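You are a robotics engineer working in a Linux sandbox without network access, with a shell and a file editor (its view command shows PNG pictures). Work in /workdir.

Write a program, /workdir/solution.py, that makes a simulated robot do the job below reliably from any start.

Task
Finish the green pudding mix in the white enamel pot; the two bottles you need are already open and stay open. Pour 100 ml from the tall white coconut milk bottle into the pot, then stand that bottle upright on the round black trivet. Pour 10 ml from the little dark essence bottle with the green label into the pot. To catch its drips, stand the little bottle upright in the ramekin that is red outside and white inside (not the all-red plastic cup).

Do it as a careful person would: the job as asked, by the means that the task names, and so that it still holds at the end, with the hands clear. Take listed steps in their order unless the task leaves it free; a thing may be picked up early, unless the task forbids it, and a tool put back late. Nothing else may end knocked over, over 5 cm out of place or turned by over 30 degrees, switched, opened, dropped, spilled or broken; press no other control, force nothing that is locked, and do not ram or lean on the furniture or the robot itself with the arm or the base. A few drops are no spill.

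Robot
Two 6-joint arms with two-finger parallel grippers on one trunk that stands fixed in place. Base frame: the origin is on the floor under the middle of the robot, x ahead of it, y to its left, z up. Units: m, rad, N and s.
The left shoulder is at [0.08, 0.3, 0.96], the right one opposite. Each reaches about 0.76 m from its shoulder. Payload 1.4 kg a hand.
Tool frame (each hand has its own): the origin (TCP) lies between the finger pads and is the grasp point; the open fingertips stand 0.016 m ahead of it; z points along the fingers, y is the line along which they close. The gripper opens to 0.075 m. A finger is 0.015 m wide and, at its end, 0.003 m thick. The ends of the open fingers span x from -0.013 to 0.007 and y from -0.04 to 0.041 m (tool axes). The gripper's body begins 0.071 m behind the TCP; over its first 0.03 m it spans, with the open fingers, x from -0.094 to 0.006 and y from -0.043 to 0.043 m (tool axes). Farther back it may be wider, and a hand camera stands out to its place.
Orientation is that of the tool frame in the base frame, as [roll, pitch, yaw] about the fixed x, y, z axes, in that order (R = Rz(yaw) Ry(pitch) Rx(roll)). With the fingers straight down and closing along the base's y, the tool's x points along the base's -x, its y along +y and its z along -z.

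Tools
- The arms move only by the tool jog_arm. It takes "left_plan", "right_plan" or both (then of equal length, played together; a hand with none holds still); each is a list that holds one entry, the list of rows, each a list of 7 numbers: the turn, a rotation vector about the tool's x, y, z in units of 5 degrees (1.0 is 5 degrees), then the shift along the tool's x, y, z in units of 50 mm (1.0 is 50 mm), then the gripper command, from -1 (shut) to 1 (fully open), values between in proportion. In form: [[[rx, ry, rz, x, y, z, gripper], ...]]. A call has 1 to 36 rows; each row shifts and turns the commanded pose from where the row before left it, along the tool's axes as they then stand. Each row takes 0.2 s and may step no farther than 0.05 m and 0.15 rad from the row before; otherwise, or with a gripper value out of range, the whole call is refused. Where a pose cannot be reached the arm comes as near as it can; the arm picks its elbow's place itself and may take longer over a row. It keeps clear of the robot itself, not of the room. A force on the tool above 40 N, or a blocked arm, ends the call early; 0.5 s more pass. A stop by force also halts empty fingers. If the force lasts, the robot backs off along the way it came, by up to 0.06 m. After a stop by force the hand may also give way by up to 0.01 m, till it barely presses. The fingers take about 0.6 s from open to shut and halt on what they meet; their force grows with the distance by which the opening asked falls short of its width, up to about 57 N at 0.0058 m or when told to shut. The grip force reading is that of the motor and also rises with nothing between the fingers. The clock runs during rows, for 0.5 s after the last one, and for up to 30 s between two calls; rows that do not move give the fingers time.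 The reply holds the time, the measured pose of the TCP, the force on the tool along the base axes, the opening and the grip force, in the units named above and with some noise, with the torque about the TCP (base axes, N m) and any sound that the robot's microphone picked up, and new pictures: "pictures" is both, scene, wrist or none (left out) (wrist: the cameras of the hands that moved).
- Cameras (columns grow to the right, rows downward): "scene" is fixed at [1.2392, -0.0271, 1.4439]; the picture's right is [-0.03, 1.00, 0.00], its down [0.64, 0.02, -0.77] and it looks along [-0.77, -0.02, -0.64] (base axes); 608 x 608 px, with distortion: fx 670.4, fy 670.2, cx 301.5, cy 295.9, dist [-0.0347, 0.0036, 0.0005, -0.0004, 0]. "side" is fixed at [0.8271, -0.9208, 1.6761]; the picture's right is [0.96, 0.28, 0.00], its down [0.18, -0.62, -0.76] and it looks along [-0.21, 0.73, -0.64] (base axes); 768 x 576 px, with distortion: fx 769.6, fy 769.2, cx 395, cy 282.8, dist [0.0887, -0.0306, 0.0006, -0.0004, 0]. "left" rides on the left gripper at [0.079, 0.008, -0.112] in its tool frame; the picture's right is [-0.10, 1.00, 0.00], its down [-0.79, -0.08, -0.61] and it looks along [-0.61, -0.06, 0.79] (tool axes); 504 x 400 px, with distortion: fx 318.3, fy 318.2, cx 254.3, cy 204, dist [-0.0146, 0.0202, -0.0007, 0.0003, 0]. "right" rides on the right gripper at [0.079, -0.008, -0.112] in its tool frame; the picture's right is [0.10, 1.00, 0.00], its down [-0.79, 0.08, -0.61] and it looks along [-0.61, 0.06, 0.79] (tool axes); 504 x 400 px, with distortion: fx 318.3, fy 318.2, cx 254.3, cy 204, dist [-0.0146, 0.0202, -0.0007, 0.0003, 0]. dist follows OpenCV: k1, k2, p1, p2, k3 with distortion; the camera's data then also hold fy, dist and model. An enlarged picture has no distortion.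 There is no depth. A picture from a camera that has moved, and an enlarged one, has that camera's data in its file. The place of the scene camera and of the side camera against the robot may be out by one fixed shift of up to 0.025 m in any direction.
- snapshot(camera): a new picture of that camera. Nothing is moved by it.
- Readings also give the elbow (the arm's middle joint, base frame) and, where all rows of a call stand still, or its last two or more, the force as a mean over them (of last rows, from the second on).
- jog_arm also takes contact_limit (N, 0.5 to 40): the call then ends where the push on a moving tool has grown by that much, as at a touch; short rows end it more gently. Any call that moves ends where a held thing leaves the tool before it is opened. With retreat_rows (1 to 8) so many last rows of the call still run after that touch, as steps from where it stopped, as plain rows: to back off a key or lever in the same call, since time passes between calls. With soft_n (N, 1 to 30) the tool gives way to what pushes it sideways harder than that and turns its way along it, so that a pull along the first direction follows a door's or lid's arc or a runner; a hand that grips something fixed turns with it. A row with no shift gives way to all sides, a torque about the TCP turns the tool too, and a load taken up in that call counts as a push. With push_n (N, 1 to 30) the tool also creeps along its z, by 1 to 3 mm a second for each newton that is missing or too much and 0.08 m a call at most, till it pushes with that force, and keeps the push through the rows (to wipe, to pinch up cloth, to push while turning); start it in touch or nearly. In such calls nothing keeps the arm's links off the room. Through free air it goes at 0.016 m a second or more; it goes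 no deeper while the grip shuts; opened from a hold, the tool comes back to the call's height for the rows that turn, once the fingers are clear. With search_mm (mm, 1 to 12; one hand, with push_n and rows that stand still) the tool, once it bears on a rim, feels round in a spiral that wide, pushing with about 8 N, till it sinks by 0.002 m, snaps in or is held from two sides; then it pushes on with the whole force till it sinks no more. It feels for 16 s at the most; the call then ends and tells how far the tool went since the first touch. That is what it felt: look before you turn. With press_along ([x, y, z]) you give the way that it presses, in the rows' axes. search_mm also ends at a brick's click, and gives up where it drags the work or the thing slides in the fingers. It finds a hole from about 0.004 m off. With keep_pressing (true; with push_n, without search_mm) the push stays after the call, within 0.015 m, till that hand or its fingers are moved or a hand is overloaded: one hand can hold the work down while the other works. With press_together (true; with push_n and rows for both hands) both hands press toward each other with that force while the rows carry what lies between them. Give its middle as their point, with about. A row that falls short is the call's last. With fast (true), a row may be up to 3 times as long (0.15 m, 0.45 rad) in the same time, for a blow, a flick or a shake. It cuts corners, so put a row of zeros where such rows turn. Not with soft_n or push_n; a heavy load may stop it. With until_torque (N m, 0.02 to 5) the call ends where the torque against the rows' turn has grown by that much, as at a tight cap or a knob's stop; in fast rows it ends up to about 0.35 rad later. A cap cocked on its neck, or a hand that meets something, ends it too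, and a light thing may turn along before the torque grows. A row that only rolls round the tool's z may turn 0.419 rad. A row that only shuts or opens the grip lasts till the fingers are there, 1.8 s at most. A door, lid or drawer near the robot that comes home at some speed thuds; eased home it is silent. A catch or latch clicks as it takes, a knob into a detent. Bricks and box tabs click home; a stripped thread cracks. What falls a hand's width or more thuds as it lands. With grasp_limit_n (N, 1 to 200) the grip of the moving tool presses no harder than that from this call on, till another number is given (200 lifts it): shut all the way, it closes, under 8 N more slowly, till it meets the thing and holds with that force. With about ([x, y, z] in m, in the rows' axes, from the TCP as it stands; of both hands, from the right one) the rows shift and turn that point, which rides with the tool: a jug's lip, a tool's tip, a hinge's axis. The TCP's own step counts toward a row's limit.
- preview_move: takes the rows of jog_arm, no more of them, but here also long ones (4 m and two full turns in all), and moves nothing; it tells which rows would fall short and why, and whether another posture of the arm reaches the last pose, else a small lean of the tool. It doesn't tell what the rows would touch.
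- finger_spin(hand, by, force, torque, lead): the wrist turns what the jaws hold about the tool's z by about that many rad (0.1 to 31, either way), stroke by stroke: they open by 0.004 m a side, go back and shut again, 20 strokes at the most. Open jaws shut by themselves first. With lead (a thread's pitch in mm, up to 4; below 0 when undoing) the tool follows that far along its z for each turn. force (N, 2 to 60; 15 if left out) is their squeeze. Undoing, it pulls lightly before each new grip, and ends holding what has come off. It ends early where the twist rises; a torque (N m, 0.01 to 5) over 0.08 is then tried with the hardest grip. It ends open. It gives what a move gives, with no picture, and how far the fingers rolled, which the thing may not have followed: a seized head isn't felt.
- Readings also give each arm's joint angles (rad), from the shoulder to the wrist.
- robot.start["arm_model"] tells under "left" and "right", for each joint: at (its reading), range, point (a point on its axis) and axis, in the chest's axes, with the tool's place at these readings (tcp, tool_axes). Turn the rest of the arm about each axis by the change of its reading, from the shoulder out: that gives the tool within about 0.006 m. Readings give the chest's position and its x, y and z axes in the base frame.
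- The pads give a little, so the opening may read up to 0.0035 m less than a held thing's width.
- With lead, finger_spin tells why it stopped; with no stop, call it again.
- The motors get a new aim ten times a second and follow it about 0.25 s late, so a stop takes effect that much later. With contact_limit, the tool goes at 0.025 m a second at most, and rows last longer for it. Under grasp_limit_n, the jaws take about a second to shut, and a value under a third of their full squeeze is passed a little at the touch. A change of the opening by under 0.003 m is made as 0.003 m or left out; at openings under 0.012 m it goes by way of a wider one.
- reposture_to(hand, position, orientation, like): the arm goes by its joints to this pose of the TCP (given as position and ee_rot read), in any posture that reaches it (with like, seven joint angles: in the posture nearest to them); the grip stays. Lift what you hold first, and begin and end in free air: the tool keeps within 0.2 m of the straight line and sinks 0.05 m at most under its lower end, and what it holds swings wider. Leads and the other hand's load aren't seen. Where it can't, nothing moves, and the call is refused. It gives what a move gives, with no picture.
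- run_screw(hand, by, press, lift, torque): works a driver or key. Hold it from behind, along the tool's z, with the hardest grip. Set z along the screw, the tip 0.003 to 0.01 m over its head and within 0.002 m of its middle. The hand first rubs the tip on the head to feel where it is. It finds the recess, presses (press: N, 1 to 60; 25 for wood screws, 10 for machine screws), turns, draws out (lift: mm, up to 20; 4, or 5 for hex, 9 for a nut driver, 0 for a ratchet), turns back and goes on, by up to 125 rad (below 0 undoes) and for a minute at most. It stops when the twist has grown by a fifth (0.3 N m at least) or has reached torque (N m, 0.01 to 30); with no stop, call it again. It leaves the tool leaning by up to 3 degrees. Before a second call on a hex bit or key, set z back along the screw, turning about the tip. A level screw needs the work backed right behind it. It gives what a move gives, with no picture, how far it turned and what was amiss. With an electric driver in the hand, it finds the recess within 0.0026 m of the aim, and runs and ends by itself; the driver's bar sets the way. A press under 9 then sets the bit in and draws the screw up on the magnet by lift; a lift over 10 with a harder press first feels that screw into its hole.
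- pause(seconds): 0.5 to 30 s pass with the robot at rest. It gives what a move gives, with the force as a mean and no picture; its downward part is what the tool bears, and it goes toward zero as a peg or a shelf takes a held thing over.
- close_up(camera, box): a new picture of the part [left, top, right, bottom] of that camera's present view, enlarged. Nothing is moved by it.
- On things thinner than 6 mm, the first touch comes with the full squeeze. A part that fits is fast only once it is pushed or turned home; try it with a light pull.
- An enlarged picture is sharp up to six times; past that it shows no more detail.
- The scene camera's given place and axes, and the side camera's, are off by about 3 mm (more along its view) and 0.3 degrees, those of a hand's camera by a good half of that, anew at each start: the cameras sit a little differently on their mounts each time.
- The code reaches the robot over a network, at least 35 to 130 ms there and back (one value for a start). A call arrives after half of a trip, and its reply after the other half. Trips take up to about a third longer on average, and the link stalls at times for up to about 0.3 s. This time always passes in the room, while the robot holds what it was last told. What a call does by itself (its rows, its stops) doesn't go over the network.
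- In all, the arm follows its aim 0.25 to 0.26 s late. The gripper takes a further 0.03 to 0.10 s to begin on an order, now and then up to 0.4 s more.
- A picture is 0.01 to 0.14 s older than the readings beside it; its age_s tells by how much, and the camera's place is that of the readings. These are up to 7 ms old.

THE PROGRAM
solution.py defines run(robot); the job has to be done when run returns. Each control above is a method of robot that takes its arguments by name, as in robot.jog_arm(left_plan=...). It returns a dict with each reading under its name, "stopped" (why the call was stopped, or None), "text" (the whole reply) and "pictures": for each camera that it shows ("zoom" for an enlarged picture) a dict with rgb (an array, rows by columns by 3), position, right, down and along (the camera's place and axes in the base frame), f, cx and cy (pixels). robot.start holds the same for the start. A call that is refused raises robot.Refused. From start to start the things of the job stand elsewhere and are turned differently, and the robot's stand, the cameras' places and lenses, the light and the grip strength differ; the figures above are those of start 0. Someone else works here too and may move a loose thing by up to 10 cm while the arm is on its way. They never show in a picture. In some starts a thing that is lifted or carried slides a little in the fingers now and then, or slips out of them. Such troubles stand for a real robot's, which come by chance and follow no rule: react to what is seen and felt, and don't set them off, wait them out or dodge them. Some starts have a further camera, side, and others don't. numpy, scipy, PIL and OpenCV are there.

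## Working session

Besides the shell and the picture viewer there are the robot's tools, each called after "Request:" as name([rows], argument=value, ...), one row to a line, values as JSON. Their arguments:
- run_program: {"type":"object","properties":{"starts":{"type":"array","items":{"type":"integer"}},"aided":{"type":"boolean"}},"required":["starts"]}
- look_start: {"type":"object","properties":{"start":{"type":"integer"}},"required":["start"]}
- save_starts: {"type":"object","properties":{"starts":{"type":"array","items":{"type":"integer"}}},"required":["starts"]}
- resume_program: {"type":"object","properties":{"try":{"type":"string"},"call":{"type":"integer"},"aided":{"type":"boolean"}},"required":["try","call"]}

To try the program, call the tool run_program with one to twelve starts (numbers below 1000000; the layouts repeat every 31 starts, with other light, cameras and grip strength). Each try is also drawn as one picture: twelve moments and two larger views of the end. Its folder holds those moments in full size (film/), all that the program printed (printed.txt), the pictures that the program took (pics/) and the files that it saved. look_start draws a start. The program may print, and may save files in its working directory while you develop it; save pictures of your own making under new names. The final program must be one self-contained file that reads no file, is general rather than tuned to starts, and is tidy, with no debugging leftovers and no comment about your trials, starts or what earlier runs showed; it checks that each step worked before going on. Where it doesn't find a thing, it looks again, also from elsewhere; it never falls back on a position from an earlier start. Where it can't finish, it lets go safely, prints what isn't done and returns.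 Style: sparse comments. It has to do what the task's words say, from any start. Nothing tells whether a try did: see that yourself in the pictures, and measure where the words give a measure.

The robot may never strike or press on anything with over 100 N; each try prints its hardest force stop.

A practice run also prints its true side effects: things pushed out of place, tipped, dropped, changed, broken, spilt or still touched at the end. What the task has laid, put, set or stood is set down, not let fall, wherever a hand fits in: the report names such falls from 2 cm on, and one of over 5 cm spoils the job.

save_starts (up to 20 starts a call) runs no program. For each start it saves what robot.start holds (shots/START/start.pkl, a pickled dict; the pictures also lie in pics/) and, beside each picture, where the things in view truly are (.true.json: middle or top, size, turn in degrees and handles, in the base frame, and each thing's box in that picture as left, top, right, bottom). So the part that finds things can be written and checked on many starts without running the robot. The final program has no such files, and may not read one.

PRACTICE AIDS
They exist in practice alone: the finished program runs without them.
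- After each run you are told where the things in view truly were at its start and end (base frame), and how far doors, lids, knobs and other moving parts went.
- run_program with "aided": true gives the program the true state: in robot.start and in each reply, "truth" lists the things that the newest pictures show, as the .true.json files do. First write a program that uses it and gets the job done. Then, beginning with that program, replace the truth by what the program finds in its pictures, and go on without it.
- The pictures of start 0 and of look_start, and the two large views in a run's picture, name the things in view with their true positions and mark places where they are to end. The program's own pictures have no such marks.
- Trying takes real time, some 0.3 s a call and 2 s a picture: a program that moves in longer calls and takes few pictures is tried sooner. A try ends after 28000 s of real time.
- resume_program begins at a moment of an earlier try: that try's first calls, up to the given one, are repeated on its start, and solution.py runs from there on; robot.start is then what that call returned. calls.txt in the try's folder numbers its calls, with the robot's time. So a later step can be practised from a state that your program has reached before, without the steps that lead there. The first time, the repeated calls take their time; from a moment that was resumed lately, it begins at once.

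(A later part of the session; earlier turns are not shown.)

View /workdir/dev/m.png

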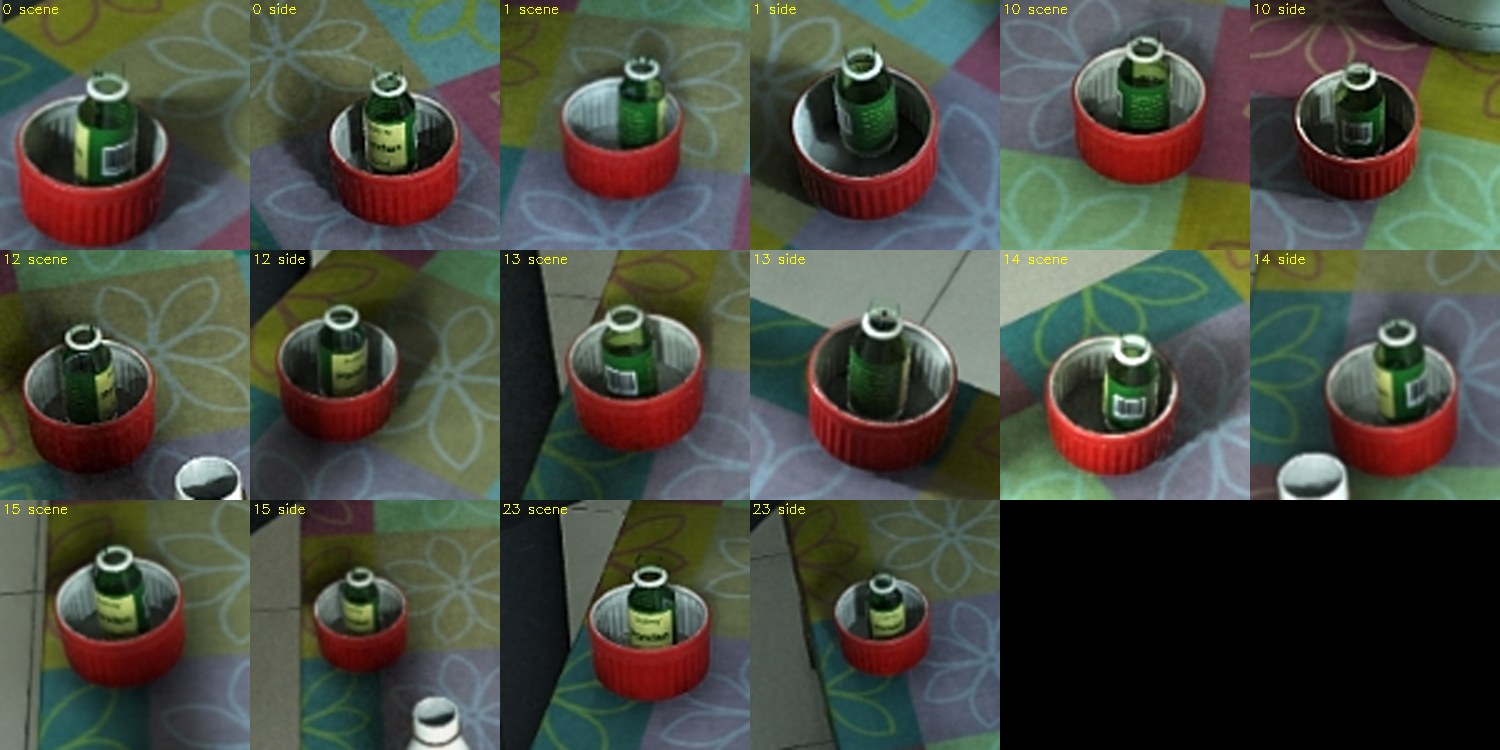

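```bash
cd /workdir && ls && wc -l src/* && cat dev/build.sh && cat src/a_kin.py src/b_see.py
```

```text
dev
pics
runs
shots
solution.py
src
start0
  122 src/a_kin.py
  224 src/b_see.py
  232 src/c_arm.py
  155 src/d_room.py
  112 src/e_plan.py
   91 src/f_gauge.py
  318 src/g_job.py
 1254 total
#!/bin/bash
cd /workdir; cat src/[a-z]_*.py > solution.py; [ "$1" = dev ] && cat dev/wrap.py >> solution.py; [ -n "$2" ] && cat $2 >> solution.py; python -c "import ast;ast.parse(open('solution.py').read())"; wc -l solution.py
from collections import namedtuple

import cv2
import numpy as np
from scipy import ndimage, optimize
from scipy.spatial.transform import Rotation

UP = np.array([0.0, 0.0, 1.0])
TABLE = 0.76
rad = np.radians
norm = np.linalg.norm


class Trouble(Exception):
    """A step did not work."""


class Upset(Trouble):
    """Something broke off an arm's move; the step can be taken up again."""

    def __init__(self, arm, reason):
        super().__init__(reason)
        self.arm = arm


def unit(v):
    v = np.asarray(v, float)
    return v / norm(v, axis=-1, keepdims=True)


def ramp(value, low, high):
    return np.clip((value - low) / (high - low), 0, 1)


def bearing(v):
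    return np.arctan2(v[..., 1], v[..., 0])


def level(heading):
    return np.stack([np.cos(heading), np.sin(heading), 0 * heading], -1)


def turn(vector):
    return Rotation.from_rotvec(vector).as_matrix()


def turn_of(matrix):
    return Rotation.from_matrix(matrix).as_rotvec()


def tool_axes(heading, dip, roll=0.0):
    """Fingers along a compass heading, dipped below level, rolled about themselves."""
    angles = np.stack(np.broadcast_arrays(heading, np.pi / 2 + dip, roll), -1)
    return Rotation.from_euler("ZYZ", angles.reshape(-1, 3)).as_matrix().reshape(angles.shape + (3,))


class Kinematics:
    """Closed-form model of one arm, with its lengths taken from the robot's arm_model."""

    LEAST_BEND = 0.255  # a straighter elbow wobbles

    def __init__(self, model, chest):
        self.used = [i for i, a in enumerate(model["axis"]) if norm(a) > 0.5]
        at = np.array(model["at"])[self.used]
        points = np.array(model["point"])[self.used] + chest
        axes = unit(np.array(model["axis"])[self.used])
        self.low, self.high = np.array(model["range"])[self.used].T
        self.rest = np.array([0, 0, 0, 0, np.pi / 2, 0])
        R, t = np.eye(3), np.zeros(3)
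        P, A = [], []
        for point, axis, change in zip(points, axes, self.rest - at):
            P.append(R @ point + t)
            A.append(R @ axis)
            r = turn(axis * change)
            t, R = t + R @ (point - r @ point), R @ r
        tcp = R @ (np.array(model["tcp"]) + chest) + t
        self.sign = np.sign([A[0][2], 1, 1, 1, A[4][0], A[5][2]])
        self.base = np.array([P[0][0], P[0][1], P[1][2]])
        self.inset = P[1][0] - P[0][0]
        self.upper = P[2][2] - P[1][2]
        self.fore = norm(P[3] - P[2])
        self.bend = np.arctan2(P[2][0] - P[3][0], P[3][2] - P[2][2])
        self.link = P[4][2] - P[3][2]
        self.hand = np.array([tcp[0] - P[5][0], 0.0, tcp[2] - P[4][2]])

    def chain(self, q):
        """Shoulder, elbow, pitch joint, wrist, TCP and the tool's axes for joint angles [..., 6]."""
        a = (np.asarray(q, float) - self.rest) * self.sign
        flat = a.reshape(-1, 6)
        out = level(flat[:, 0])
        pitch = np.cumsum(flat[:, 1:4], 1)
        joints = [self.base + self.inset * out]
        for length, angle in zip((self.upper, self.fore, self.link), (pitch - [0, self.bend, 0]).T):
            joints.append(joints[-1] + length * (np.sin(angle)[:, None] * out + np.cos(angle)[:, None] * UP))
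        R = (Rotation.from_euler("ZYX", np.c_[flat[:, 0], pitch[:, 2], flat[:, 4]])
             * Rotation.from_euler("Z", flat[:, 5:6])).as_matrix()
        joints.append(joints[-1] + R @ self.hand)
        return np.stack(joints, 1).reshape(a.shape[:-1] + (5, 3)), R.reshape(a.shape[:-1] + (3, 3))

    def pose(self, q):
        joints, R = self.chain(q)
        return joints[..., 4, :], R

    def solve(self, p, R):
        """Joint angles for tool poses, and how far (rad) they stay from limits and from full stretch."""
        w = p - R @ self.hand - self.base
        yaw = bearing(w)
        c, s = np.cos(yaw), np.sin(yaw)
        ahead = c[..., None] * R[..., 0, :] + s[..., None] * R[..., 1, :]
        aside = c[..., None] * R[..., 1, :] - s[..., None] * R[..., 0, :]
        pitch = np.arctan2(ahead[..., 2], R[..., 2, 2]) % (2 * np.pi)
        swing = -np.arcsin(np.clip(aside[..., 2], -1, 1))
        roll = np.arctan2(aside[..., 0], aside[..., 1])
        x = np.hypot(w[..., 0], w[..., 1]) - self.inset - self.link * np.sin(pitch)
        z = w[..., 2] - self.link * np.cos(pitch)
        cosine = (x * x + z * z - self.upper ** 2 - self.fore ** 2) / (2 * self.upper * self.fore)
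        elbow = np.arccos(np.clip(cosine, -1, 1))
        shoulder = np.arctan2(x, z) - np.arctan2(self.fore * np.sin(elbow), self.upper + self.fore * np.cos(elbow))
        q = np.stack([yaw, shoulder, elbow + self.bend, pitch - shoulder - elbow - self.bend, swing, roll], -1)
        q = q * self.sign + self.rest
        room = np.minimum(q - self.low, self.high - q).min(-1)
        return q, np.minimum(room, elbow - self.LEAST_BEND + np.minimum(1 - cosine, 0))


def blur(image, sigma):
    return cv2.GaussianBlur(image, (0, 0), sigma)


class View:
    """One picture, freed of distortion, with the place and axes of its camera."""

    def __init__(self, picture, shift=0.0, shrink=1.0):
        rgb = np.asarray(picture["rgb"], np.float32)
        self.focal = np.array([picture["f"], picture.get("fy", picture["f"])], float)
        self.middle = np.array([picture["cx"], picture["cy"]], float)
        if "dist" in picture:
            K = np.array([[self.focal[0], 0, self.middle[0]], [0, self.focal[1], self.middle[1]], [0, 0, 1]])
            maps = cv2.initUndistortRectifyMap(K, np.array(picture["dist"], float), None, K, rgb.shape[1::-1], cv2.CV_32FC1)
            rgb = cv2.remap(rgb, *maps, cv2.INTER_CUBIC, borderMode=cv2.BORDER_REPLICATE).clip(0, 255)
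        if shrink < 1:
            rgb = cv2.resize(rgb, None, fx=shrink, fy=shrink, interpolation=cv2.INTER_AREA)
            self.focal, self.middle = self.focal * shrink, (self.middle + 0.5) * shrink - 0.5
        self.rgb, self.size = rgb, np.array(rgb.shape[1::-1])
        self.log = blur(np.log(rgb + 15), 0.7)
        self.eye = np.array(picture["position"], float) + shift
        self.axes = np.array([picture["right"], picture["down"], picture["along"]], float)
        self.free = np.ones(rgb.shape[:2], np.uint8)
        self.cache = {}

    def project(self, points):
        d = (points - self.eye) @ self.axes.T
        return self.middle + self.focal * d[..., :2] / np.maximum(d[..., 2:], 1e-3)

    def scale(self, point):
        """Pixels to the metre at a point."""
        return self.focal[0] / max((point - self.eye) @ self.axes[2], 0.02)

    def hide_balls(self, middles, radii):
        for middle, radius in zip(middles, radii):
            if (middle - self.eye) @ self.axes[2] > 2 * radius:
                cv2.circle(self.free, self.project(middle).astype(int).tolist(), int(radius * self.scale(middle)), 0, -1)

    def hide_hull(self, points):
        cv2.fillConvexPoly(self.free, cv2.convexHull(self.project(points).astype(np.int32)), 0)

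    def pick(self, image, uv):
        u, v = np.moveaxis(np.clip(uv + 0.5, 0, self.size - 1).astype(int), -1, 0)
        return image[v, u]

    def shows(self, uv, unhidden=True):
        return ((uv > 1) & (uv < self.size - 2)).all(-1) & (self.pick(self.free, uv) >= unhidden)

    @staticmethod
    def sample(image, uv):
        at = [uv[..., 1], uv[..., 0]]
        return np.stack([ndimage.map_coordinates(image[..., i], at, order=1, mode="nearest") for i in range(3)], -1)

    def edges(self, sigma):
        """Cosine and sine of twice the edge direction, fading out on faint edges."""
        if sigma not in self.cache:
            gx, gy = (cv2.Sobel(self.log, cv2.CV_32F, *order, scale=1 / 8) for order in ((1, 0), (0, 1)))
            xx, yy, xy = (gx * gx).mean(2), (gy * gy).mean(2), (gx * gy).mean(2)
            self.cache[sigma] = blur(np.dstack([xx - yy, 2 * xy]) / (xx + yy + 0.04 ** 2)[..., None], sigma)
        return self.cache[sigma]

    def colours(self):
        """How far each pixel is of each colour that the things are known by."""
        if "colours" not in self.cache:
            rgb = blur(self.rgb, 0.8) + 3
            some = rgb[(self.free > 0) | (self.free.mean() < 0.1)][::7]
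            bright = some[some.min(1) >= np.percentile(some.min(1), 88)]
            rgb = rgb / np.median(bright / bright.mean(1, keepdims=True), 0)
            r, g, b = np.moveaxis(rgb / rgb.mean(2, keepdims=True), 2, 0)
            light = rgb.mean(2) / np.median(some.mean(1))
            plain = ramp(np.maximum(np.maximum(r, g), b) - np.minimum(np.minimum(r, g), b), 0.4, 0.22)
            self.cache["colours"] = {
                "white": plain * ramp(light, 0.3, 1.2),
                "black": plain * ramp(light, 1.0, 0.6),
                "dark": ramp(light, 0.8, 0.4),
                "red": ramp(r - g, 0.5, 1.2),
                "pink": ramp(r - g, 0.15, 0.3) * ramp(b - g, -0.05, 0.03) * ramp(light, 0.5, 1.1),
                "mint": ramp(np.minimum(g - r, 1.5 * (b - r)), 0.15, 0.3) * ramp(light, 0.4, 1.0),
                "label": np.maximum(ramp(g - b, 0.15, 0.45) * ramp(g - r, -0.15, 0), ramp(light, 0.35, 0.15))}
        return self.cache["colours"]


class Shape:
    """A round thing: its outline as (radius, height) and the circles on it that show as edges.

    Paint gives colours with the spots that have them; sure is the score from which it counts as seen.
    """

    def __init__(self, name, outline, rings, paint, pitch, sure):
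        self.name, self.outline, self.paint, self.pitch, self.sure = name, np.array(outline), paint, pitch, sure
        self.radius, self.height = self.outline.max(0)
        heights = np.linspace(0.6 * self.radius, self.height - 0.01, 6)
        self.balls = heights, np.interp(heights, *self.outline.T[::-1])
        rows = []
        for (r0, z0), (r1, z1) in zip(outline, outline[1:]):
            count = round(np.hypot(r1 - r0, z1 - z0) / pitch) if z1 > z0 else 0
            for t in (np.arange(count) + 0.5) / max(count, 1):
                rows += [(r0 + t * (r1 - r0), z0 + t * (z1 - z0), (r1 - r0) / (z1 - z0), 0, side) for side in (-1, 1)]
        for r, z, slope in rings:
            around = np.linspace(0, 2 * np.pi, max(12, round(2 * np.pi * r / pitch)), endpoint=False)
            rows += [(r, z, slope, angle + 0.1, 0) for angle in around]
        self.r, self.z, self.slope, self.angle, self.side = np.array(rows).T

    @staticmethod
    def frame(view, foot, axis):
        high = ((view.eye - foot) * axis).sum(-1, keepdims=True)
        flat = view.eye - foot - high * axis
        far = norm(flat, axis=-1, keepdims=True)
        return np.stack([flat / far, np.cross(axis, flat / far), axis + 0 * flat], -2), far, high

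    def contour(self, view, foot, axis=UP):
        """Pixels, normals and visibility of the edges that the thing shows in these poses."""
        frame, far, high = self.frame(view, foot, axis)
        limit = (self.r + self.slope * (high - self.z)) / far
        ring = self.side == 0
        cos = np.where(ring, np.cos(self.angle), np.clip(limit, -1, 1))
        sin = np.where(ring, np.sin(self.angle), self.side * np.sqrt(1 - cos * cos))
        seen = np.where(ring, cos > np.minimum(limit, self.r / far), np.abs(limit) < 0.8)
        points = np.stack([self.r * cos, self.r * sin, self.z + 0 * cos], -1) @ frame + foot[..., None, :]
        along = np.stack([np.where(ring, -sin, self.slope * cos), np.where(ring, cos, self.slope * sin), ~ring + 0 * cos], -1)
        uv = view.project(points)
        normal = unit(np.cross(points - view.eye, along @ frame) @ view.axes[:2].T + 1e-12)
        return uv, normal, seen, seen & view.shows(uv)

    def edge_score(self, view, foot, axis, sigma):
        uv, n, seen, shown = self.contour(view, foot, axis)
        edges = view.pick(view.edges(sigma), uv)
        match = edges[..., 0] * (n[..., 0] ** 2 - n[..., 1] ** 2) + edges[..., 1] * 2 * n[..., 0] * n[..., 1]
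        return (match * shown).sum(-1) / np.maximum(shown.sum(-1), 0.6 * seen.sum(-1))

    def paint_score(self, view, foot, axis):
        frame = self.frame(view, foot, axis)[0]
        scores = []
        for colour, spots, angles in self.paint:
            local = np.array([(r * np.cos(a), r * np.sin(a), z) for r, z in spots for a in rad(angles)])
            uv = view.project(local @ frame + foot[..., None, :])
            scores.append(np.where(view.shows(uv), view.pick(view.colours()[colour], uv), 0.4).mean(-1))
        return np.prod(np.array(scores) + 0.02, 0) ** (1 / len(scores))

    def score(self, view, foot, axis=UP, sigma=0.8):
        return self.edge_score(view, foot, axis, sigma) * (0.2 + 0.8 * self.paint_score(view, foot, axis))

    def search(self, view, near, span, spread=(0.05, 0.05, 0.004, 1e-4), count=5):
        """The likeliest standing places as (score, foot, axis), within span (depth, side, height) of a point."""
        frame = self.frame(view, near, UP)[0]
        step = max(self.radius / 12, 2.5 / view.scale(near), max(span) / 150, (np.prod(span) / 1500) ** (1 / 3))
        lines = [step * np.arange(-round(half / step), round(half / step) + 1) for half in span]
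        grid = np.stack(np.meshgrid(*lines, indexing="ij"), -1)
        feet = near + grid.reshape(-1, 3) @ frame
        rough = np.where(view.shows(view.project(feet + UP * self.height / 2), False), self.paint_score(view, feet, UP), 0)
        hopeful = np.argsort(-rough)[:5000]
        merit = np.zeros(grid.shape[:3])
        merit.flat[hopeful] = self.score(view, feet[hopeful], UP, round(0.7 * step * view.scale(near), 1))
        peaks = np.flatnonzero((merit == ndimage.maximum_filter(merit, 5)) & (merit > 0))
        found = [self.fit(view, feet[i], spread, 1.5 * step + spread[3] * self.height / 3)
                 for i in peaks[np.argsort(-merit.flat[peaks])[:count]]]
        return sorted(((self.score(view, *pose), *pose) for pose in found), key=lambda hit: -hit[0])

    def fit(self, view, foot, spread, reach):
        """Draws a guessed place onto the edges near it; spread is its doubt in depth, side, height and lean."""
        frame = self.frame(view, foot, UP)[0]
        doubt = np.array([*spread, spread[3]])
        middle = foot + UP * self.height / 2

        def poses(x):
            leaning = unit(UP + (x * doubt)[..., 3:] @ frame[:2])
            return middle + (x * doubt)[..., :3] @ frame - leaning * self.height / 2, leaning

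        x = np.zeros(5)
        for width in np.geomspace(max(2.5, reach * view.scale(middle)), 1.5, 6):
            uv, normal, _, shown = self.contour(view, *poses(x + np.vstack([np.zeros(5), 1e-3 * np.eye(5)])))
            keep = shown[0]
            if keep.sum() < 10:
                break
            uv, normal = uv[:, keep], normal[0, keep]
            steps = np.linspace(-1.5 * width, 1.5 * width, 2 * int(2 * width) + 3)
            strip = view.sample(view.log, uv[0, :, None] + steps[:, None] * normal[:, None])
            slope = norm(np.gradient(strip, steps, axis=1), axis=2)
            peak = (slope[:, 1:-1] >= slope[:, :-2]) & (slope[:, 1:-1] > slope[:, 2:])
            merit = peak * slope[:, 1:-1] / (slope[:, 1:-1] + 0.06) * np.exp(-0.5 * (steps[1:-1] / width) ** 2)
            best, rows = merit.argmax(1), np.arange(len(merit))
            a, b, c = (slope[rows, best + i] for i in range(3))
            offset = steps[best + 1] + (steps[1] - steps[0]) * np.clip((c - a) / (2 * (2 * b - a - c) + 1e-9), -0.5, 0.5)
            jacobian = ((uv[1:] - uv[0]) * normal).sum(-1).T / 1e-3
            change = np.zeros(5)
            for _ in range(4):
                miss = (offset - jacobian @ change) / (0.5 * width)
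                weight = merit[rows, best] / (1 + miss ** 2) / width ** 2
                change = np.linalg.solve(jacobian.T * weight @ jacobian + np.eye(5), jacobian.T * weight @ offset - x)
            x += change
        return poses(x)


OPEN = -50
FRONT, BACK, AROUND = range(-60, 61, 30), range(120, 241, 30), range(0, 360, 30)
MILK = Shape("milk bottle",
             [(0.034, 0.005), (0.034, 0.122), (0.029, 0.14), (0.016, 0.175), (0.016, 0.198)],
             [(0.0335, 0.003, 0), (0.02, 0.18, -0.5), (0.0165, 0.181, 0), (0.016, 0.198, OPEN)],
             [("white", [(0.034, 0.015), (0.034, 0.06), (0.034, 0.11)], FRONT),
              ("white", [(0.029, 0.14), (0.021, 0.16)], FRONT)], 0.006, 0.42)
ESSENCE = Shape("essence bottle",
                [(0.0175, 0.004), (0.0175, 0.055), (0.01, 0.07)],
                [(0.0168, 0.001, 0), (0.0175, 0.01, 0), (0.0172, 0.0555, OPEN), (0.012, 0.0738, OPEN)],
                [("label", [(0.0175, 0.015), (0.0175, 0.032), (0.0175, 0.05)], FRONT)], 0.004, 0.3)
POT = Shape("pot",
            [(0.096, 0.008), (0.102, 0.07)],
            [(0.0955, 0.004, 0.1), (0.1068, 0.09, OPEN), (0.1032, 0.09, OPEN)],
            [("mint", [(0.03, 0.045), (0.07, 0.045)], BACK), ("white", [(0.1, 0.07)], BACK)], 0.014, 0.33)
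RAMEKIN = Shape("ramekin",
                [(0.043, 0.002), (0.0435, 0.034), (0.045, 0.042)],
                [(0.0428, 0.0005, 0), (0.043, 0.046, OPEN)],
                [("red", [(0.044, 0.015), (0.044, 0.03)], FRONT), ("white", [(0.038, 0.035), (0.037, 0.025)], BACK)], 0.006, 0.36)
TRIVET = Shape("trivet",
               [(0.09, 0.01), (0.09, 0.018)],
               [(0.0895, 0.015, OPEN), (0.081, 0.015, OPEN)],
               [("black", [(0.085, 0.017)], AROUND), ("dark", [(0.03, 0.017), (0.06, 0.017)], AROUND)], 0.012, 0.3)
MOULD = Shape("mould",
              [(0.078, 0.005), (0.097, 0.065), (0.104, 0.071)],
              [(0.102, 0.071, OPEN)],
              [("pink", [(0.09, 0.06), (0.08, 0.04)], BACK), ("pink", [(0.1, 0.069), (0.095, 0.06)], FRONT)], 0.012, 0.27)
THINGS = [POT, MILK, RAMEKIN, TRIVET, MOULD, ESSENCE]
PAIRS = [{MILK, TRIVET}, {ESSENCE, RAMEKIN}]
```

```bash
cd /workdir && cat src/c_arm.py src/d_room.py
```

```text
class Grip(namedtuple("Grip", "shape dip height ahead")):
    """A bottle in the fingers: their dip when it stands, and where their line meets its axis."""

    @property
    def axis(self):
        return -np.array([np.cos(self.dip), 0, np.sin(self.dip)])

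    def point(self, height):
        """A point of the bottle's axis, in the tool frame."""
        return UP * self.ahead + np.multiply.outer(height - self.height, self.axis)

    def pose(self, foot, heading, back=0.0, up=0.0, dip=0.0):
        """The tool's pose for a bottle standing at foot, or one drawn back, raised and dipped from there."""
        R = tool_axes(heading, self.dip + dip)
        return foot + UP * (self.height + up) - R[..., 2] * (self.ahead + back), R


class Label:
    """Follows the print on a held bottle in the hand's pictures, which tells how it has slid and turned in the fingers."""

    def __init__(self, view, grip):
        self.first = grip
        radius, top = grip.shape.outline[1]
        self.sigma = radius * view.scale(grip.point(grip.height)) / 45
        around, z = map(np.ravel, np.meshgrid(rad(np.arange(-46, 47, 2)), np.arange(0.011, top - 0.002, radius / 28)))
        ring = rad(np.arange(0, 360, 2))
        collar = np.broadcast_arrays(grip.shape.r[-1] - 0.0018, ring, grip.shape.z[-1])
        self.spots, self.x = np.hstack([[radius + 0 * z, around, z], collar]), np.array([*grip[1:], 0, 0])
        pattern = self.sample(view, self.contrast(view), self.x)
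        boldest = np.argsort(-np.abs(pattern))[:1000]
        self.spots, self.pattern = self.spots[:, boldest], pattern[boldest]

    def contrast(self, view):
        return np.tanh((blur(view.log[..., 1], self.sigma) - blur(view.log[..., 1], 3 * self.sigma)) / 0.06)

    def sample(self, view, image, x, every=1):
        """The image at the label's spots, for x = dip, height, ahead, offset along the jaws and spin."""
        dip, height, ahead, offset, spin = np.moveaxis(x, -1, 0)[..., None]
        radius, around, z = self.spots[:, ::every]
        out, up = radius * np.cos(around + spin), z - height
        uv = view.project(np.stack([out * np.sin(dip) - up * np.cos(dip), offset + radius * np.sin(around + spin),
                                    ahead - out * np.cos(dip) - up * np.sin(dip)], -1))
        return ndimage.map_coordinates(image, [uv[..., 1], uv[..., 0]], order=1) * view.shows(uv)

    def track(self, view):
        """The grip as it is now, or None if the print is not found."""
        image = self.contrast(view)

        def misfit(x):
            return np.r_[2 * (self.sample(view, image, x) - self.pattern), (x - self.x) / [0.15, 0.01, 0.005, 0.0005, 0.02]]

        def fit(x):
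            return optimize.least_squares(misfit, x, loss="soft_l1", x_scale=[0.02, 0.001, 0.001, 0.001, 0.02], max_nfev=20).x

        def match(x):
            return unit(self.sample(view, image, x) + 1e-9) @ unit(self.pattern)

        x = fit(self.x)
        if match(x) < 0.85:
            lines = rad(np.arange(-12, 25, 6)), np.arange(-0.012, 0.028, self.first.shape.radius / 18), np.arange(-0.012, 0.013, 0.006)
            guesses = self.x + np.stack(np.meshgrid(*lines, 0, rad(np.arange(-12, 13, 3))), -1).reshape(-1, 5)
            merits = self.sample(view, image, guesses, 5) @ self.pattern[::5]
            x = max([x, *map(fit, guesses[np.argsort(-merits)[:6]])], key=match)
        if match(x) > 0.65:
            self.x = x
            return Grip(self.first.shape, *x[:3])


class Arm:
    """Moves one soft arm along joint paths, making up for friction and for the sag under a load."""

    FRICTION = np.array([0.0025, 0.007, 0.007, 0.0055, 0.0036, 0.0036])
    STIFFNESS = np.array([80.0, 80.0, 80.0, 10.0, 10.0, 10.0])
    OPEN = 0.075
    HEAVY = 0.17
    # Balls (x, y, z, radius) that fill the hand; those of a finger count y from its pad.
    FINGER = np.array([(-0.003, 0, 0.005, 0.011), (-0.012, 0.002, -0.028, 0.02), (-0.008, 0.006, -0.062, 0.02),
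                       (-0.045, 0.006, -0.058, 0.022), (-0.078, 0.006, -0.068, 0.02)])
    BODY = np.array([(-0.044, 0, -0.1, 0.055), (-0.044, 0, -0.15, 0.045), (0.04, 0, -0.115, 0.015), (0.086, 0, -0.12, 0.015)])

    def __init__(self, robot, side):
        self.robot, self.side = robot, side
        self.kin = Kinematics(robot.start["arm_model"][side], np.array(robot.start["chest position"]))
        self.bias = np.eye(3)  # turn from the tool's axes as read to the true ones
        self.droop = 0.0  # how much lower the hand truly is than read
        self.trim, self.way = np.zeros(6), np.zeros(6)
        self.opening, self.grip, self.mass = self.OPEN, None, 0.0
        self.read(robot.start)
        self.aim, self.goal = self.kin.pose(self.q), self.q

    def read(self, reply):
        R = Rotation.from_euler("xyz", reply[self.side + "_ee_rot"]).as_matrix()
        self.q = self.kin.solve(np.array(reply[self.side + "_position"]), R)[0]
        self.width, self.time = reply[self.side + "_width"], reply["time_s"]

    def pose(self, q=None):
        p, R = self.kin.pose(self.q if q is None else q)
        return p, R @ self.bias

    def solve(self, p, R):
        return self.kin.solve(p, R @ self.bias.T)

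    def held(self, q=None):
        """Foot and axis of the bottle in the hand."""
        p, R = self.pose(q)
        return p + R @ self.grip.point(0.0), R @ self.grip.axis

    def tilt(self, q=None):
        return np.arccos(self.held(q)[1][..., 2])

    def balls(self, q, grip=None):
        """Middles and radii of balls that fill the arm and the bottle in its hand."""
        joints, R = self.kin.chain(q)
        finger = self.FINGER + [0, grip.shape.radius if grip else self.OPEN / 2, 0, 0]
        hand = [self.BODY, finger, finger * [1, -1, 1, 1]]
        if grip:
            hand.append(np.c_[grip.point(grip.shape.balls[0]), grip.shape.balls[1]])
        hand = np.vstack(hand)
        along = np.r_[np.linspace(0.4, 2, 9), 3]
        links = np.maximum(0, 1 - np.abs(along[:, None] - np.arange(5))) @ joints
        middles = joints[..., 4:, :] + hand[:, :3] @ np.swapaxes(R @ self.bias, -1, -2)
        return np.concatenate([middles, links], -2), np.r_[hand[:, 3], np.full(len(along), 0.045)]

    def sag(self, q, grip):
        """How far each joint gives for a kilogram of bottle."""
        p, R = self.kin.pose(q[..., None, :] + np.vstack([np.zeros(6), 1e-4 * np.eye(6)]))
        z = (p + R @ (grip.point(0.35 * grip.shape.height) if grip else np.zeros(3)))[..., 2]
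        return -9.81 * (z[..., 1:] - z[..., :1]) / 1e-4 / self.STIFFNESS

    def lag(self, q, grip, mass):
        """How far the TCP hangs under its command."""
        return norm(self.kin.pose(q - mass * self.sag(q, grip))[0] - self.kin.pose(q)[0], axis=-1)

    def rows_to(self, q):
        p, R = self.kin.pose(q)
        shift, spin = p - self.aim[0], turn_of(self.aim[1].T @ R)
        count = int(max(norm(shift) / 0.048, norm(spin) / 0.145)) + 1
        rows = [[*spin / count / rad(5), *shift @ self.aim[1] @ turn(spin * i / count) / count / 0.05] for i in range(count)]
        self.aim = p, R
        return rows

    def send(self, rows, **options):
        for first in range(0, len(rows), 36):
            plan = [[*map(float, row), 2 * self.opening / self.OPEN - 1] for row in rows[first:first + 36]]
            reply = self.robot.jog_arm(**{self.side + "_plan": [plan]}, **options)
            self.read(reply)
            slipped = self.grip and self.width < self.grip.shape.radius
            if slipped:
                self.grip, self.mass = None, 0.0
            if reply["stopped"]:
                # The robot now aims at where it stopped, and has since sunk under its load.
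                self.aim = self.kin.pose(self.q - 0.8 * self.mass * self.sag(self.q, self.grip))
                self.goal, self.way = self.q, np.zeros(6)
            if slipped or reply["stopped"]:
                raise Upset(self, "the bottle slipped out of the fingers" if slipped else reply["stopped"])
        return reply

    def look(self):
        """What the hand's camera shows, with the gripper blanked out."""
        picture = self.send([[0.0] * 6], pictures="wrist")["pictures"][self.side]
        return self.mounted(View(picture))

    def mounted(self, view):
        p, R = self.pose()
        fix = R @ self.kin.pose(self.q)[1].T
        view.eye, view.axes = p + fix @ (view.eye - p), view.axes @ fix.T
        pad = self.width / 2 - 0.001
        finger = np.array([(0.008, pad, 0.018), (-0.014, pad, 0.018), (0.008, pad + 0.006, 0.018), (-0.094, pad, -0.05),
                           (0.008, pad, -0.07), (0.008, pad + 0.028, -0.06)])
        body = np.array([(x, y, z) for x in (-0.094, 0.008) for y in (-0.06, 0.06) for z in (-0.1, -0.064)])
        for part in (finger, finger * [1, -1, 1], body):
            view.hide_hull(p + part @ R.T)
        return view

    def wait(self, seconds):
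        self.send([[0.0] * 6] * max(1, round(seconds / 0.2)))

    def set_opening(self, opening):
        self.opening = opening
        self.wait(0.8)

    def command(self, goal):
        """The joint angles to ask for, and by how much they lead the goal for friction and load."""
        lead = self.FRICTION * self.way - self.mass * self.sag(goal, self.grip)
        aim = np.clip(goal + lead + self.trim, self.kin.low + 0.01, self.kin.high - 0.01)
        return aim + max(0, self.kin.bend + self.kin.LEAST_BEND - aim[2]) * np.array([0, -0.5, 1, -0.5, 0, 0]), lead

    def follow(self, path, pace=1.0, mass=None, wait=0.2, free=True):
        """Runs along a path of joint angles, while the load changes to mass. Free: nothing is touched at its end."""
        path = np.vstack([self.goal, path])
        p, R = self.kin.pose(path)
        steps = np.maximum(norm(np.diff(p, axis=0), axis=1) / 0.03, norm(np.diff(R, axis=0), axis=(1, 2)) / 0.13)
        effort = np.r_[0, np.cumsum(steps + 1e-9)]
        t = np.linspace(0, 1, int(effort[-1] / pace) + 3)[1:]
        t = t * t * (3 - 2 * t)
        goals = np.transpose([np.interp(t * effort[-1], effort, joint) for joint in path.T])
        masses = self.mass + t * (0.0 if mass is None else mass - self.mass)
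        rows = []
        for goal, self.mass in zip(goals, masses):
            self.way, self.goal = np.clip(self.way + (goal - self.goal) / 0.002, -1, 1), goal
            aim, lead = self.command(goal)
            rows += self.rows_to(aim)
        rows += [[0.0] * 6] * round(wait / 0.2)
        sliding = free & (np.abs(self.way) > 0.99)
        if self.mass > self.HEAVY:
            # Ease off till friction helps to bear the load, or the robot takes its sag for a blocked arm.
            self.way[1:4] = 0.98 * np.sign(self.sag(goal, self.grip)[1:4])
            rows += [[0.0] * 6] + self.rows_to(self.command(goal)[0])
        self.send(rows)
        self.trim = np.where(sliding, np.clip(aim - lead - self.q, -0.03, 0.03), self.trim)
        self.goal = np.where(sliding, aim - lead - self.trim, goal)

    def settle(self, q, tolerance):
        """Corrects what is left of a move, unless the load is such that the arm would stick and jump."""
        for _ in range(2):
            if self.mass < self.HEAVY and norm(self.pose(q)[0] - self.pose()[0]) > tolerance:
                self.follow(q)

    def line(self, p, R=None, tolerance=1.0, **how):
        p0, R0 = self.pose()
        t = np.linspace(0, 1, 9)[1:, None]
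        path = self.solve(p0 + t * (p - p0), R0 @ turn(t * turn_of(R0.T @ (R0 if R is None else R))))[0]
        self.follow(path, **how)
        self.settle(path[-1], tolerance)

    def weigh(self):
        """Takes what the lift has left in the trim to be the bottle's own weight."""
        sag, weight = self.sag(self.q, self.grip), self.FRICTION ** -2
        more = max(-self.mass, -(weight * sag) @ self.trim / ((weight * sag) @ sag))
        self.mass, self.trim = self.mass + more, self.trim + more * sag


class Room:
    """Where the things stand, and what the cameras show of them."""

    BEAM = np.array([0.17, 0.42, 0.86])  # front, end and top of the beam that bears the arms
    MIDDLE = np.array([0.55, 0.05, TABLE])

    def __init__(self, robot, arms):
        self.robot, self.arms = robot, arms
        self.cameras = {name: View(picture) for name, picture in robot.start["pictures"].items() if name in ("scene", "side")}
        self.places, self.mistakes, self.handle = {}, {}, None

    def view(self, camera, middle=None, size=None, detail=np.inf):
        """A new picture from a fixed camera, or a close-up of so wide a field, with the arms blanked out."""
        whole = self.cameras[camera]
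        if middle is None:
            picture, shrink = self.robot.snapshot(camera=camera)["pictures"][camera], 1.0
        else:
            width = int(np.clip(size * whole.scale(middle), 60, whole.size.min()))
            corner = np.clip(whole.project(middle) - width / 2, 0, whole.size - width).astype(int).tolist()
            picture = self.robot.close_up(camera=camera, box=corner + [at + width for at in corner])["pictures"]["zoom"]
            shrink = detail * whole.focal[0] / (picture["f"] * whole.scale(middle))
        view = View(picture, whole.eye - picture["position"], shrink)
        for arm in self.arms:
            middles, radii = arm.balls(arm.q, arm.grip)
            view.hide_balls(middles, radii + 0.008)
        return view

    def align(self, shape, foot):
        """Shifts the fixed cameras, and so all that they have shown, till a thing stands where a hand has seen it."""
        by = (foot - self.places[shape]) * [1, 1, 0]
        for view in self.cameras.values():
            view.eye = view.eye + by
        self.places = {thing: at + by for thing, at in self.places.items()}

    def inspect(self, shape, foot, doubt=0.004):
        """Score and foot of a thing in the close-up of each fixed camera that has it in its field."""
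        seen, middle = {}, foot + UP * shape.height / 2
        for camera, whole in self.cameras.items():
            if whole.shows(whole.project(middle)):
                view = self.view(camera, middle, 2.6 * max(shape.radius, shape.height / 2) + 0.06, 1000 + 4 / shape.pitch)
                hits = shape.search(view, foot, (0.01 + doubt, 0.01 + doubt, 0), (0.03, 0.03, doubt, 1e-4), 3)
                if hits and hits[0][0] > 0.5 * shape.sure:
                    seen[camera] = hits[0][:2]
        return seen

    def refine(self, shape):
        """The place of a thing, made more exact by close-ups."""
        foot = self.places[shape]
        hits = [[hit] for hit in self.inspect(shape, foot).values() if hit[0] > shape.sure]
        self.places[shape] = np.r_[agree(hits, foot)[1][:2], foot[2]]
        return self.places[shape]

    def candidates(self, shape, views):
        """Places where the thing may stand, best first; one that two views agree on counts for both."""
        known = shape in self.places
        near, span = (self.places[shape], 0.15) if known else (self.MIDDLE, 0.48)
        hits = [[hit for hit in shape.search(view, near, (span, span, 0), (0.05, 0.05, 0.004 if known else 0.012, 1e-4))
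                 if self.vacant(shape, hit[1])] for view in views]
        places = []
        for _, foot, _ in sorted(sum(hits, []), key=lambda hit: -hit[0]):
            if all(norm(foot - other) > 0.02 for _, other in places):
                places.append(agree(hits, foot))
        return sorted(places, key=lambda place: -place[0])

    def vacant(self, shape, foot):
        taken = [(at, other.radius) for other, at in self.places.items() if other is not shape and {shape, other} not in PAIRS]
        return all(norm((foot - at)[:2]) > 0.8 * radius for at, radius in taken + self.mistakes.get(shape, []))

    def find(self, shape, views):
        """Confirms or corrects the place of a thing, and tells whether it was seen."""
        best = shape.sure, None
        for score, foot in self.candidates(shape, views)[:3]:
            if score < 0.55 * shape.sure or best[0] > 1.6 * shape.sure:
                break
            if best[1] is None and shape in self.places and norm((foot - self.places[shape])[:2]) < 0.008:
                return True
            if score < 2.2 * shape.sure:
                score, foot = agree([[hit] for hit in self.inspect(shape, foot).values()], foot)
            if score > best[0]:
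                best = score, foot
        if best[1] is not None:
            self.places[shape] = np.r_[best[1][:2], self.places[shape][2] if shape in self.places else TABLE]
            if shape is POT:
                self.find_handle(views)
        return best[1] is not None

    def find_handle(self, views):
        angles = rad(np.arange(0, 360, 5))
        outline = [(0.146, 0), (0.142, 9), (0.142, -9), (0.13, 17), (0.13, -17), (0.115, 20), (0.115, -20)]
        points = self.places[POT] + 0.082 * UP + np.array([r * level(angles + rad(a)) for r, a in outline])
        dark = 0.0
        for view in views:
            uv = view.project(points)
            dark = dark + np.where(view.shows(uv), view.pick(view.colours()["dark"], uv), 0.4).sum(0)
        self.handle = angles[dark.argmax()]

    def update(self, shapes=None):
        """Looks for things with the fixed cameras, by default for all that stand, and returns those seen."""
        held = [arm.grip.shape for arm in self.arms if arm.grip]
        views = [self.view(camera) for camera in self.cameras]
        return [shape for shape in shapes or THINGS if shape not in held and self.find(shape, views)]

    def level_cameras(self):
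        """Takes out the cameras' offsets in height and from each other, by the pot's known size."""
        feet = {camera: foot for camera, (score, foot) in self.inspect(POT, self.places[POT], 0.025).items() if score > POT.sure}
        if feet:
            mean = np.mean(list(feet.values()), 0)
            self.places[POT] = np.r_[mean[:2], TABLE]
            for camera, view in self.cameras.items():
                view.eye = view.eye + self.places[POT] - feet.get(camera, mean)

    def clearance(self, arm, q, grip=None, skip=()):
        """The least gap between the arm, with what it holds, and the table, the beam and the things."""
        middles, radii = arm.balls(q, grip)
        x, y, z = np.moveaxis(middles, -1, 0)
        blocks = [(np.maximum(x - self.BEAM[0], np.abs(y) - self.BEAM[1]), z - self.BEAM[2])]
        posts = [(foot, shape.radius, shape.height) for shape, foot in self.places.items() if shape not in skip]
        if POT in self.places:
            posts.append((self.places[POT], 0.107, 0.092))
        if self.handle is not None:
            posts.append((self.places[POT] + 0.115 * level(self.handle), 0.042, 0.088))
        blocks += [(np.hypot(x - foot[0], y - foot[1]) - radius, z - foot[2] - height) for foot, radius, height in posts]
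        gap = z - TABLE + 0.008
        for beside, above in blocks:
            outside = np.hypot(np.maximum(beside, 0), np.maximum(above, 0))
            gap = np.minimum(gap, outside + np.minimum(np.maximum(beside, above), 0))
        return (gap - radii).min(-1)

    def hidden_level(self, arm, q, grip):
        """The share of the cameras' view of the level in the pot that the arm would take."""
        middles, radii = arm.balls(q, grip)
        seen, whole = 0.0, 1e-9
        for view in self.cameras.values():
            points = wall(self.places[POT], view, rad(np.arange(-50, 51, 10)), np.array([0.046]))[0]
            rays = unit(view.eye - points)
            worth = view.shows(view.project(points)) * (view.scale(points[5]) * norm(rays[5, :2])) ** 2
            off = middles[..., None, :] - points
            miss = np.sqrt(np.maximum((off * off).sum(-1) - (off * rays).sum(-1) ** 2, 0)) - radii[:, None]
            seen, whole = seen + ramp(miss.min(-2), 0, 0.02) @ worth, whole + worth.sum()
        return 1 - seen / whole


def agree(hits, foot):
    """The summed score and the mean foot of each view's best hit near a foot."""
    near = [[hit for hit in some if norm(hit[1] - foot) < 0.025][:1] for some in hits]
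    scores, feet = map(np.array, zip((1e-6, foot), *(hit[:2] for hit in sum(near, []))))
    return scores.sum(), np.average(feet, 0, scores ** 2)


def wall(pot, view, angles, heights):
    """Points [height, angle] of the pot's inner wall, on the side that faces away from the camera."""
    around = level(bearing(pot - view.eye) + angles)
    return pot + (0.0928 + 0.085 * heights)[:, None, None] * around + heights[:, None, None] * UP
```

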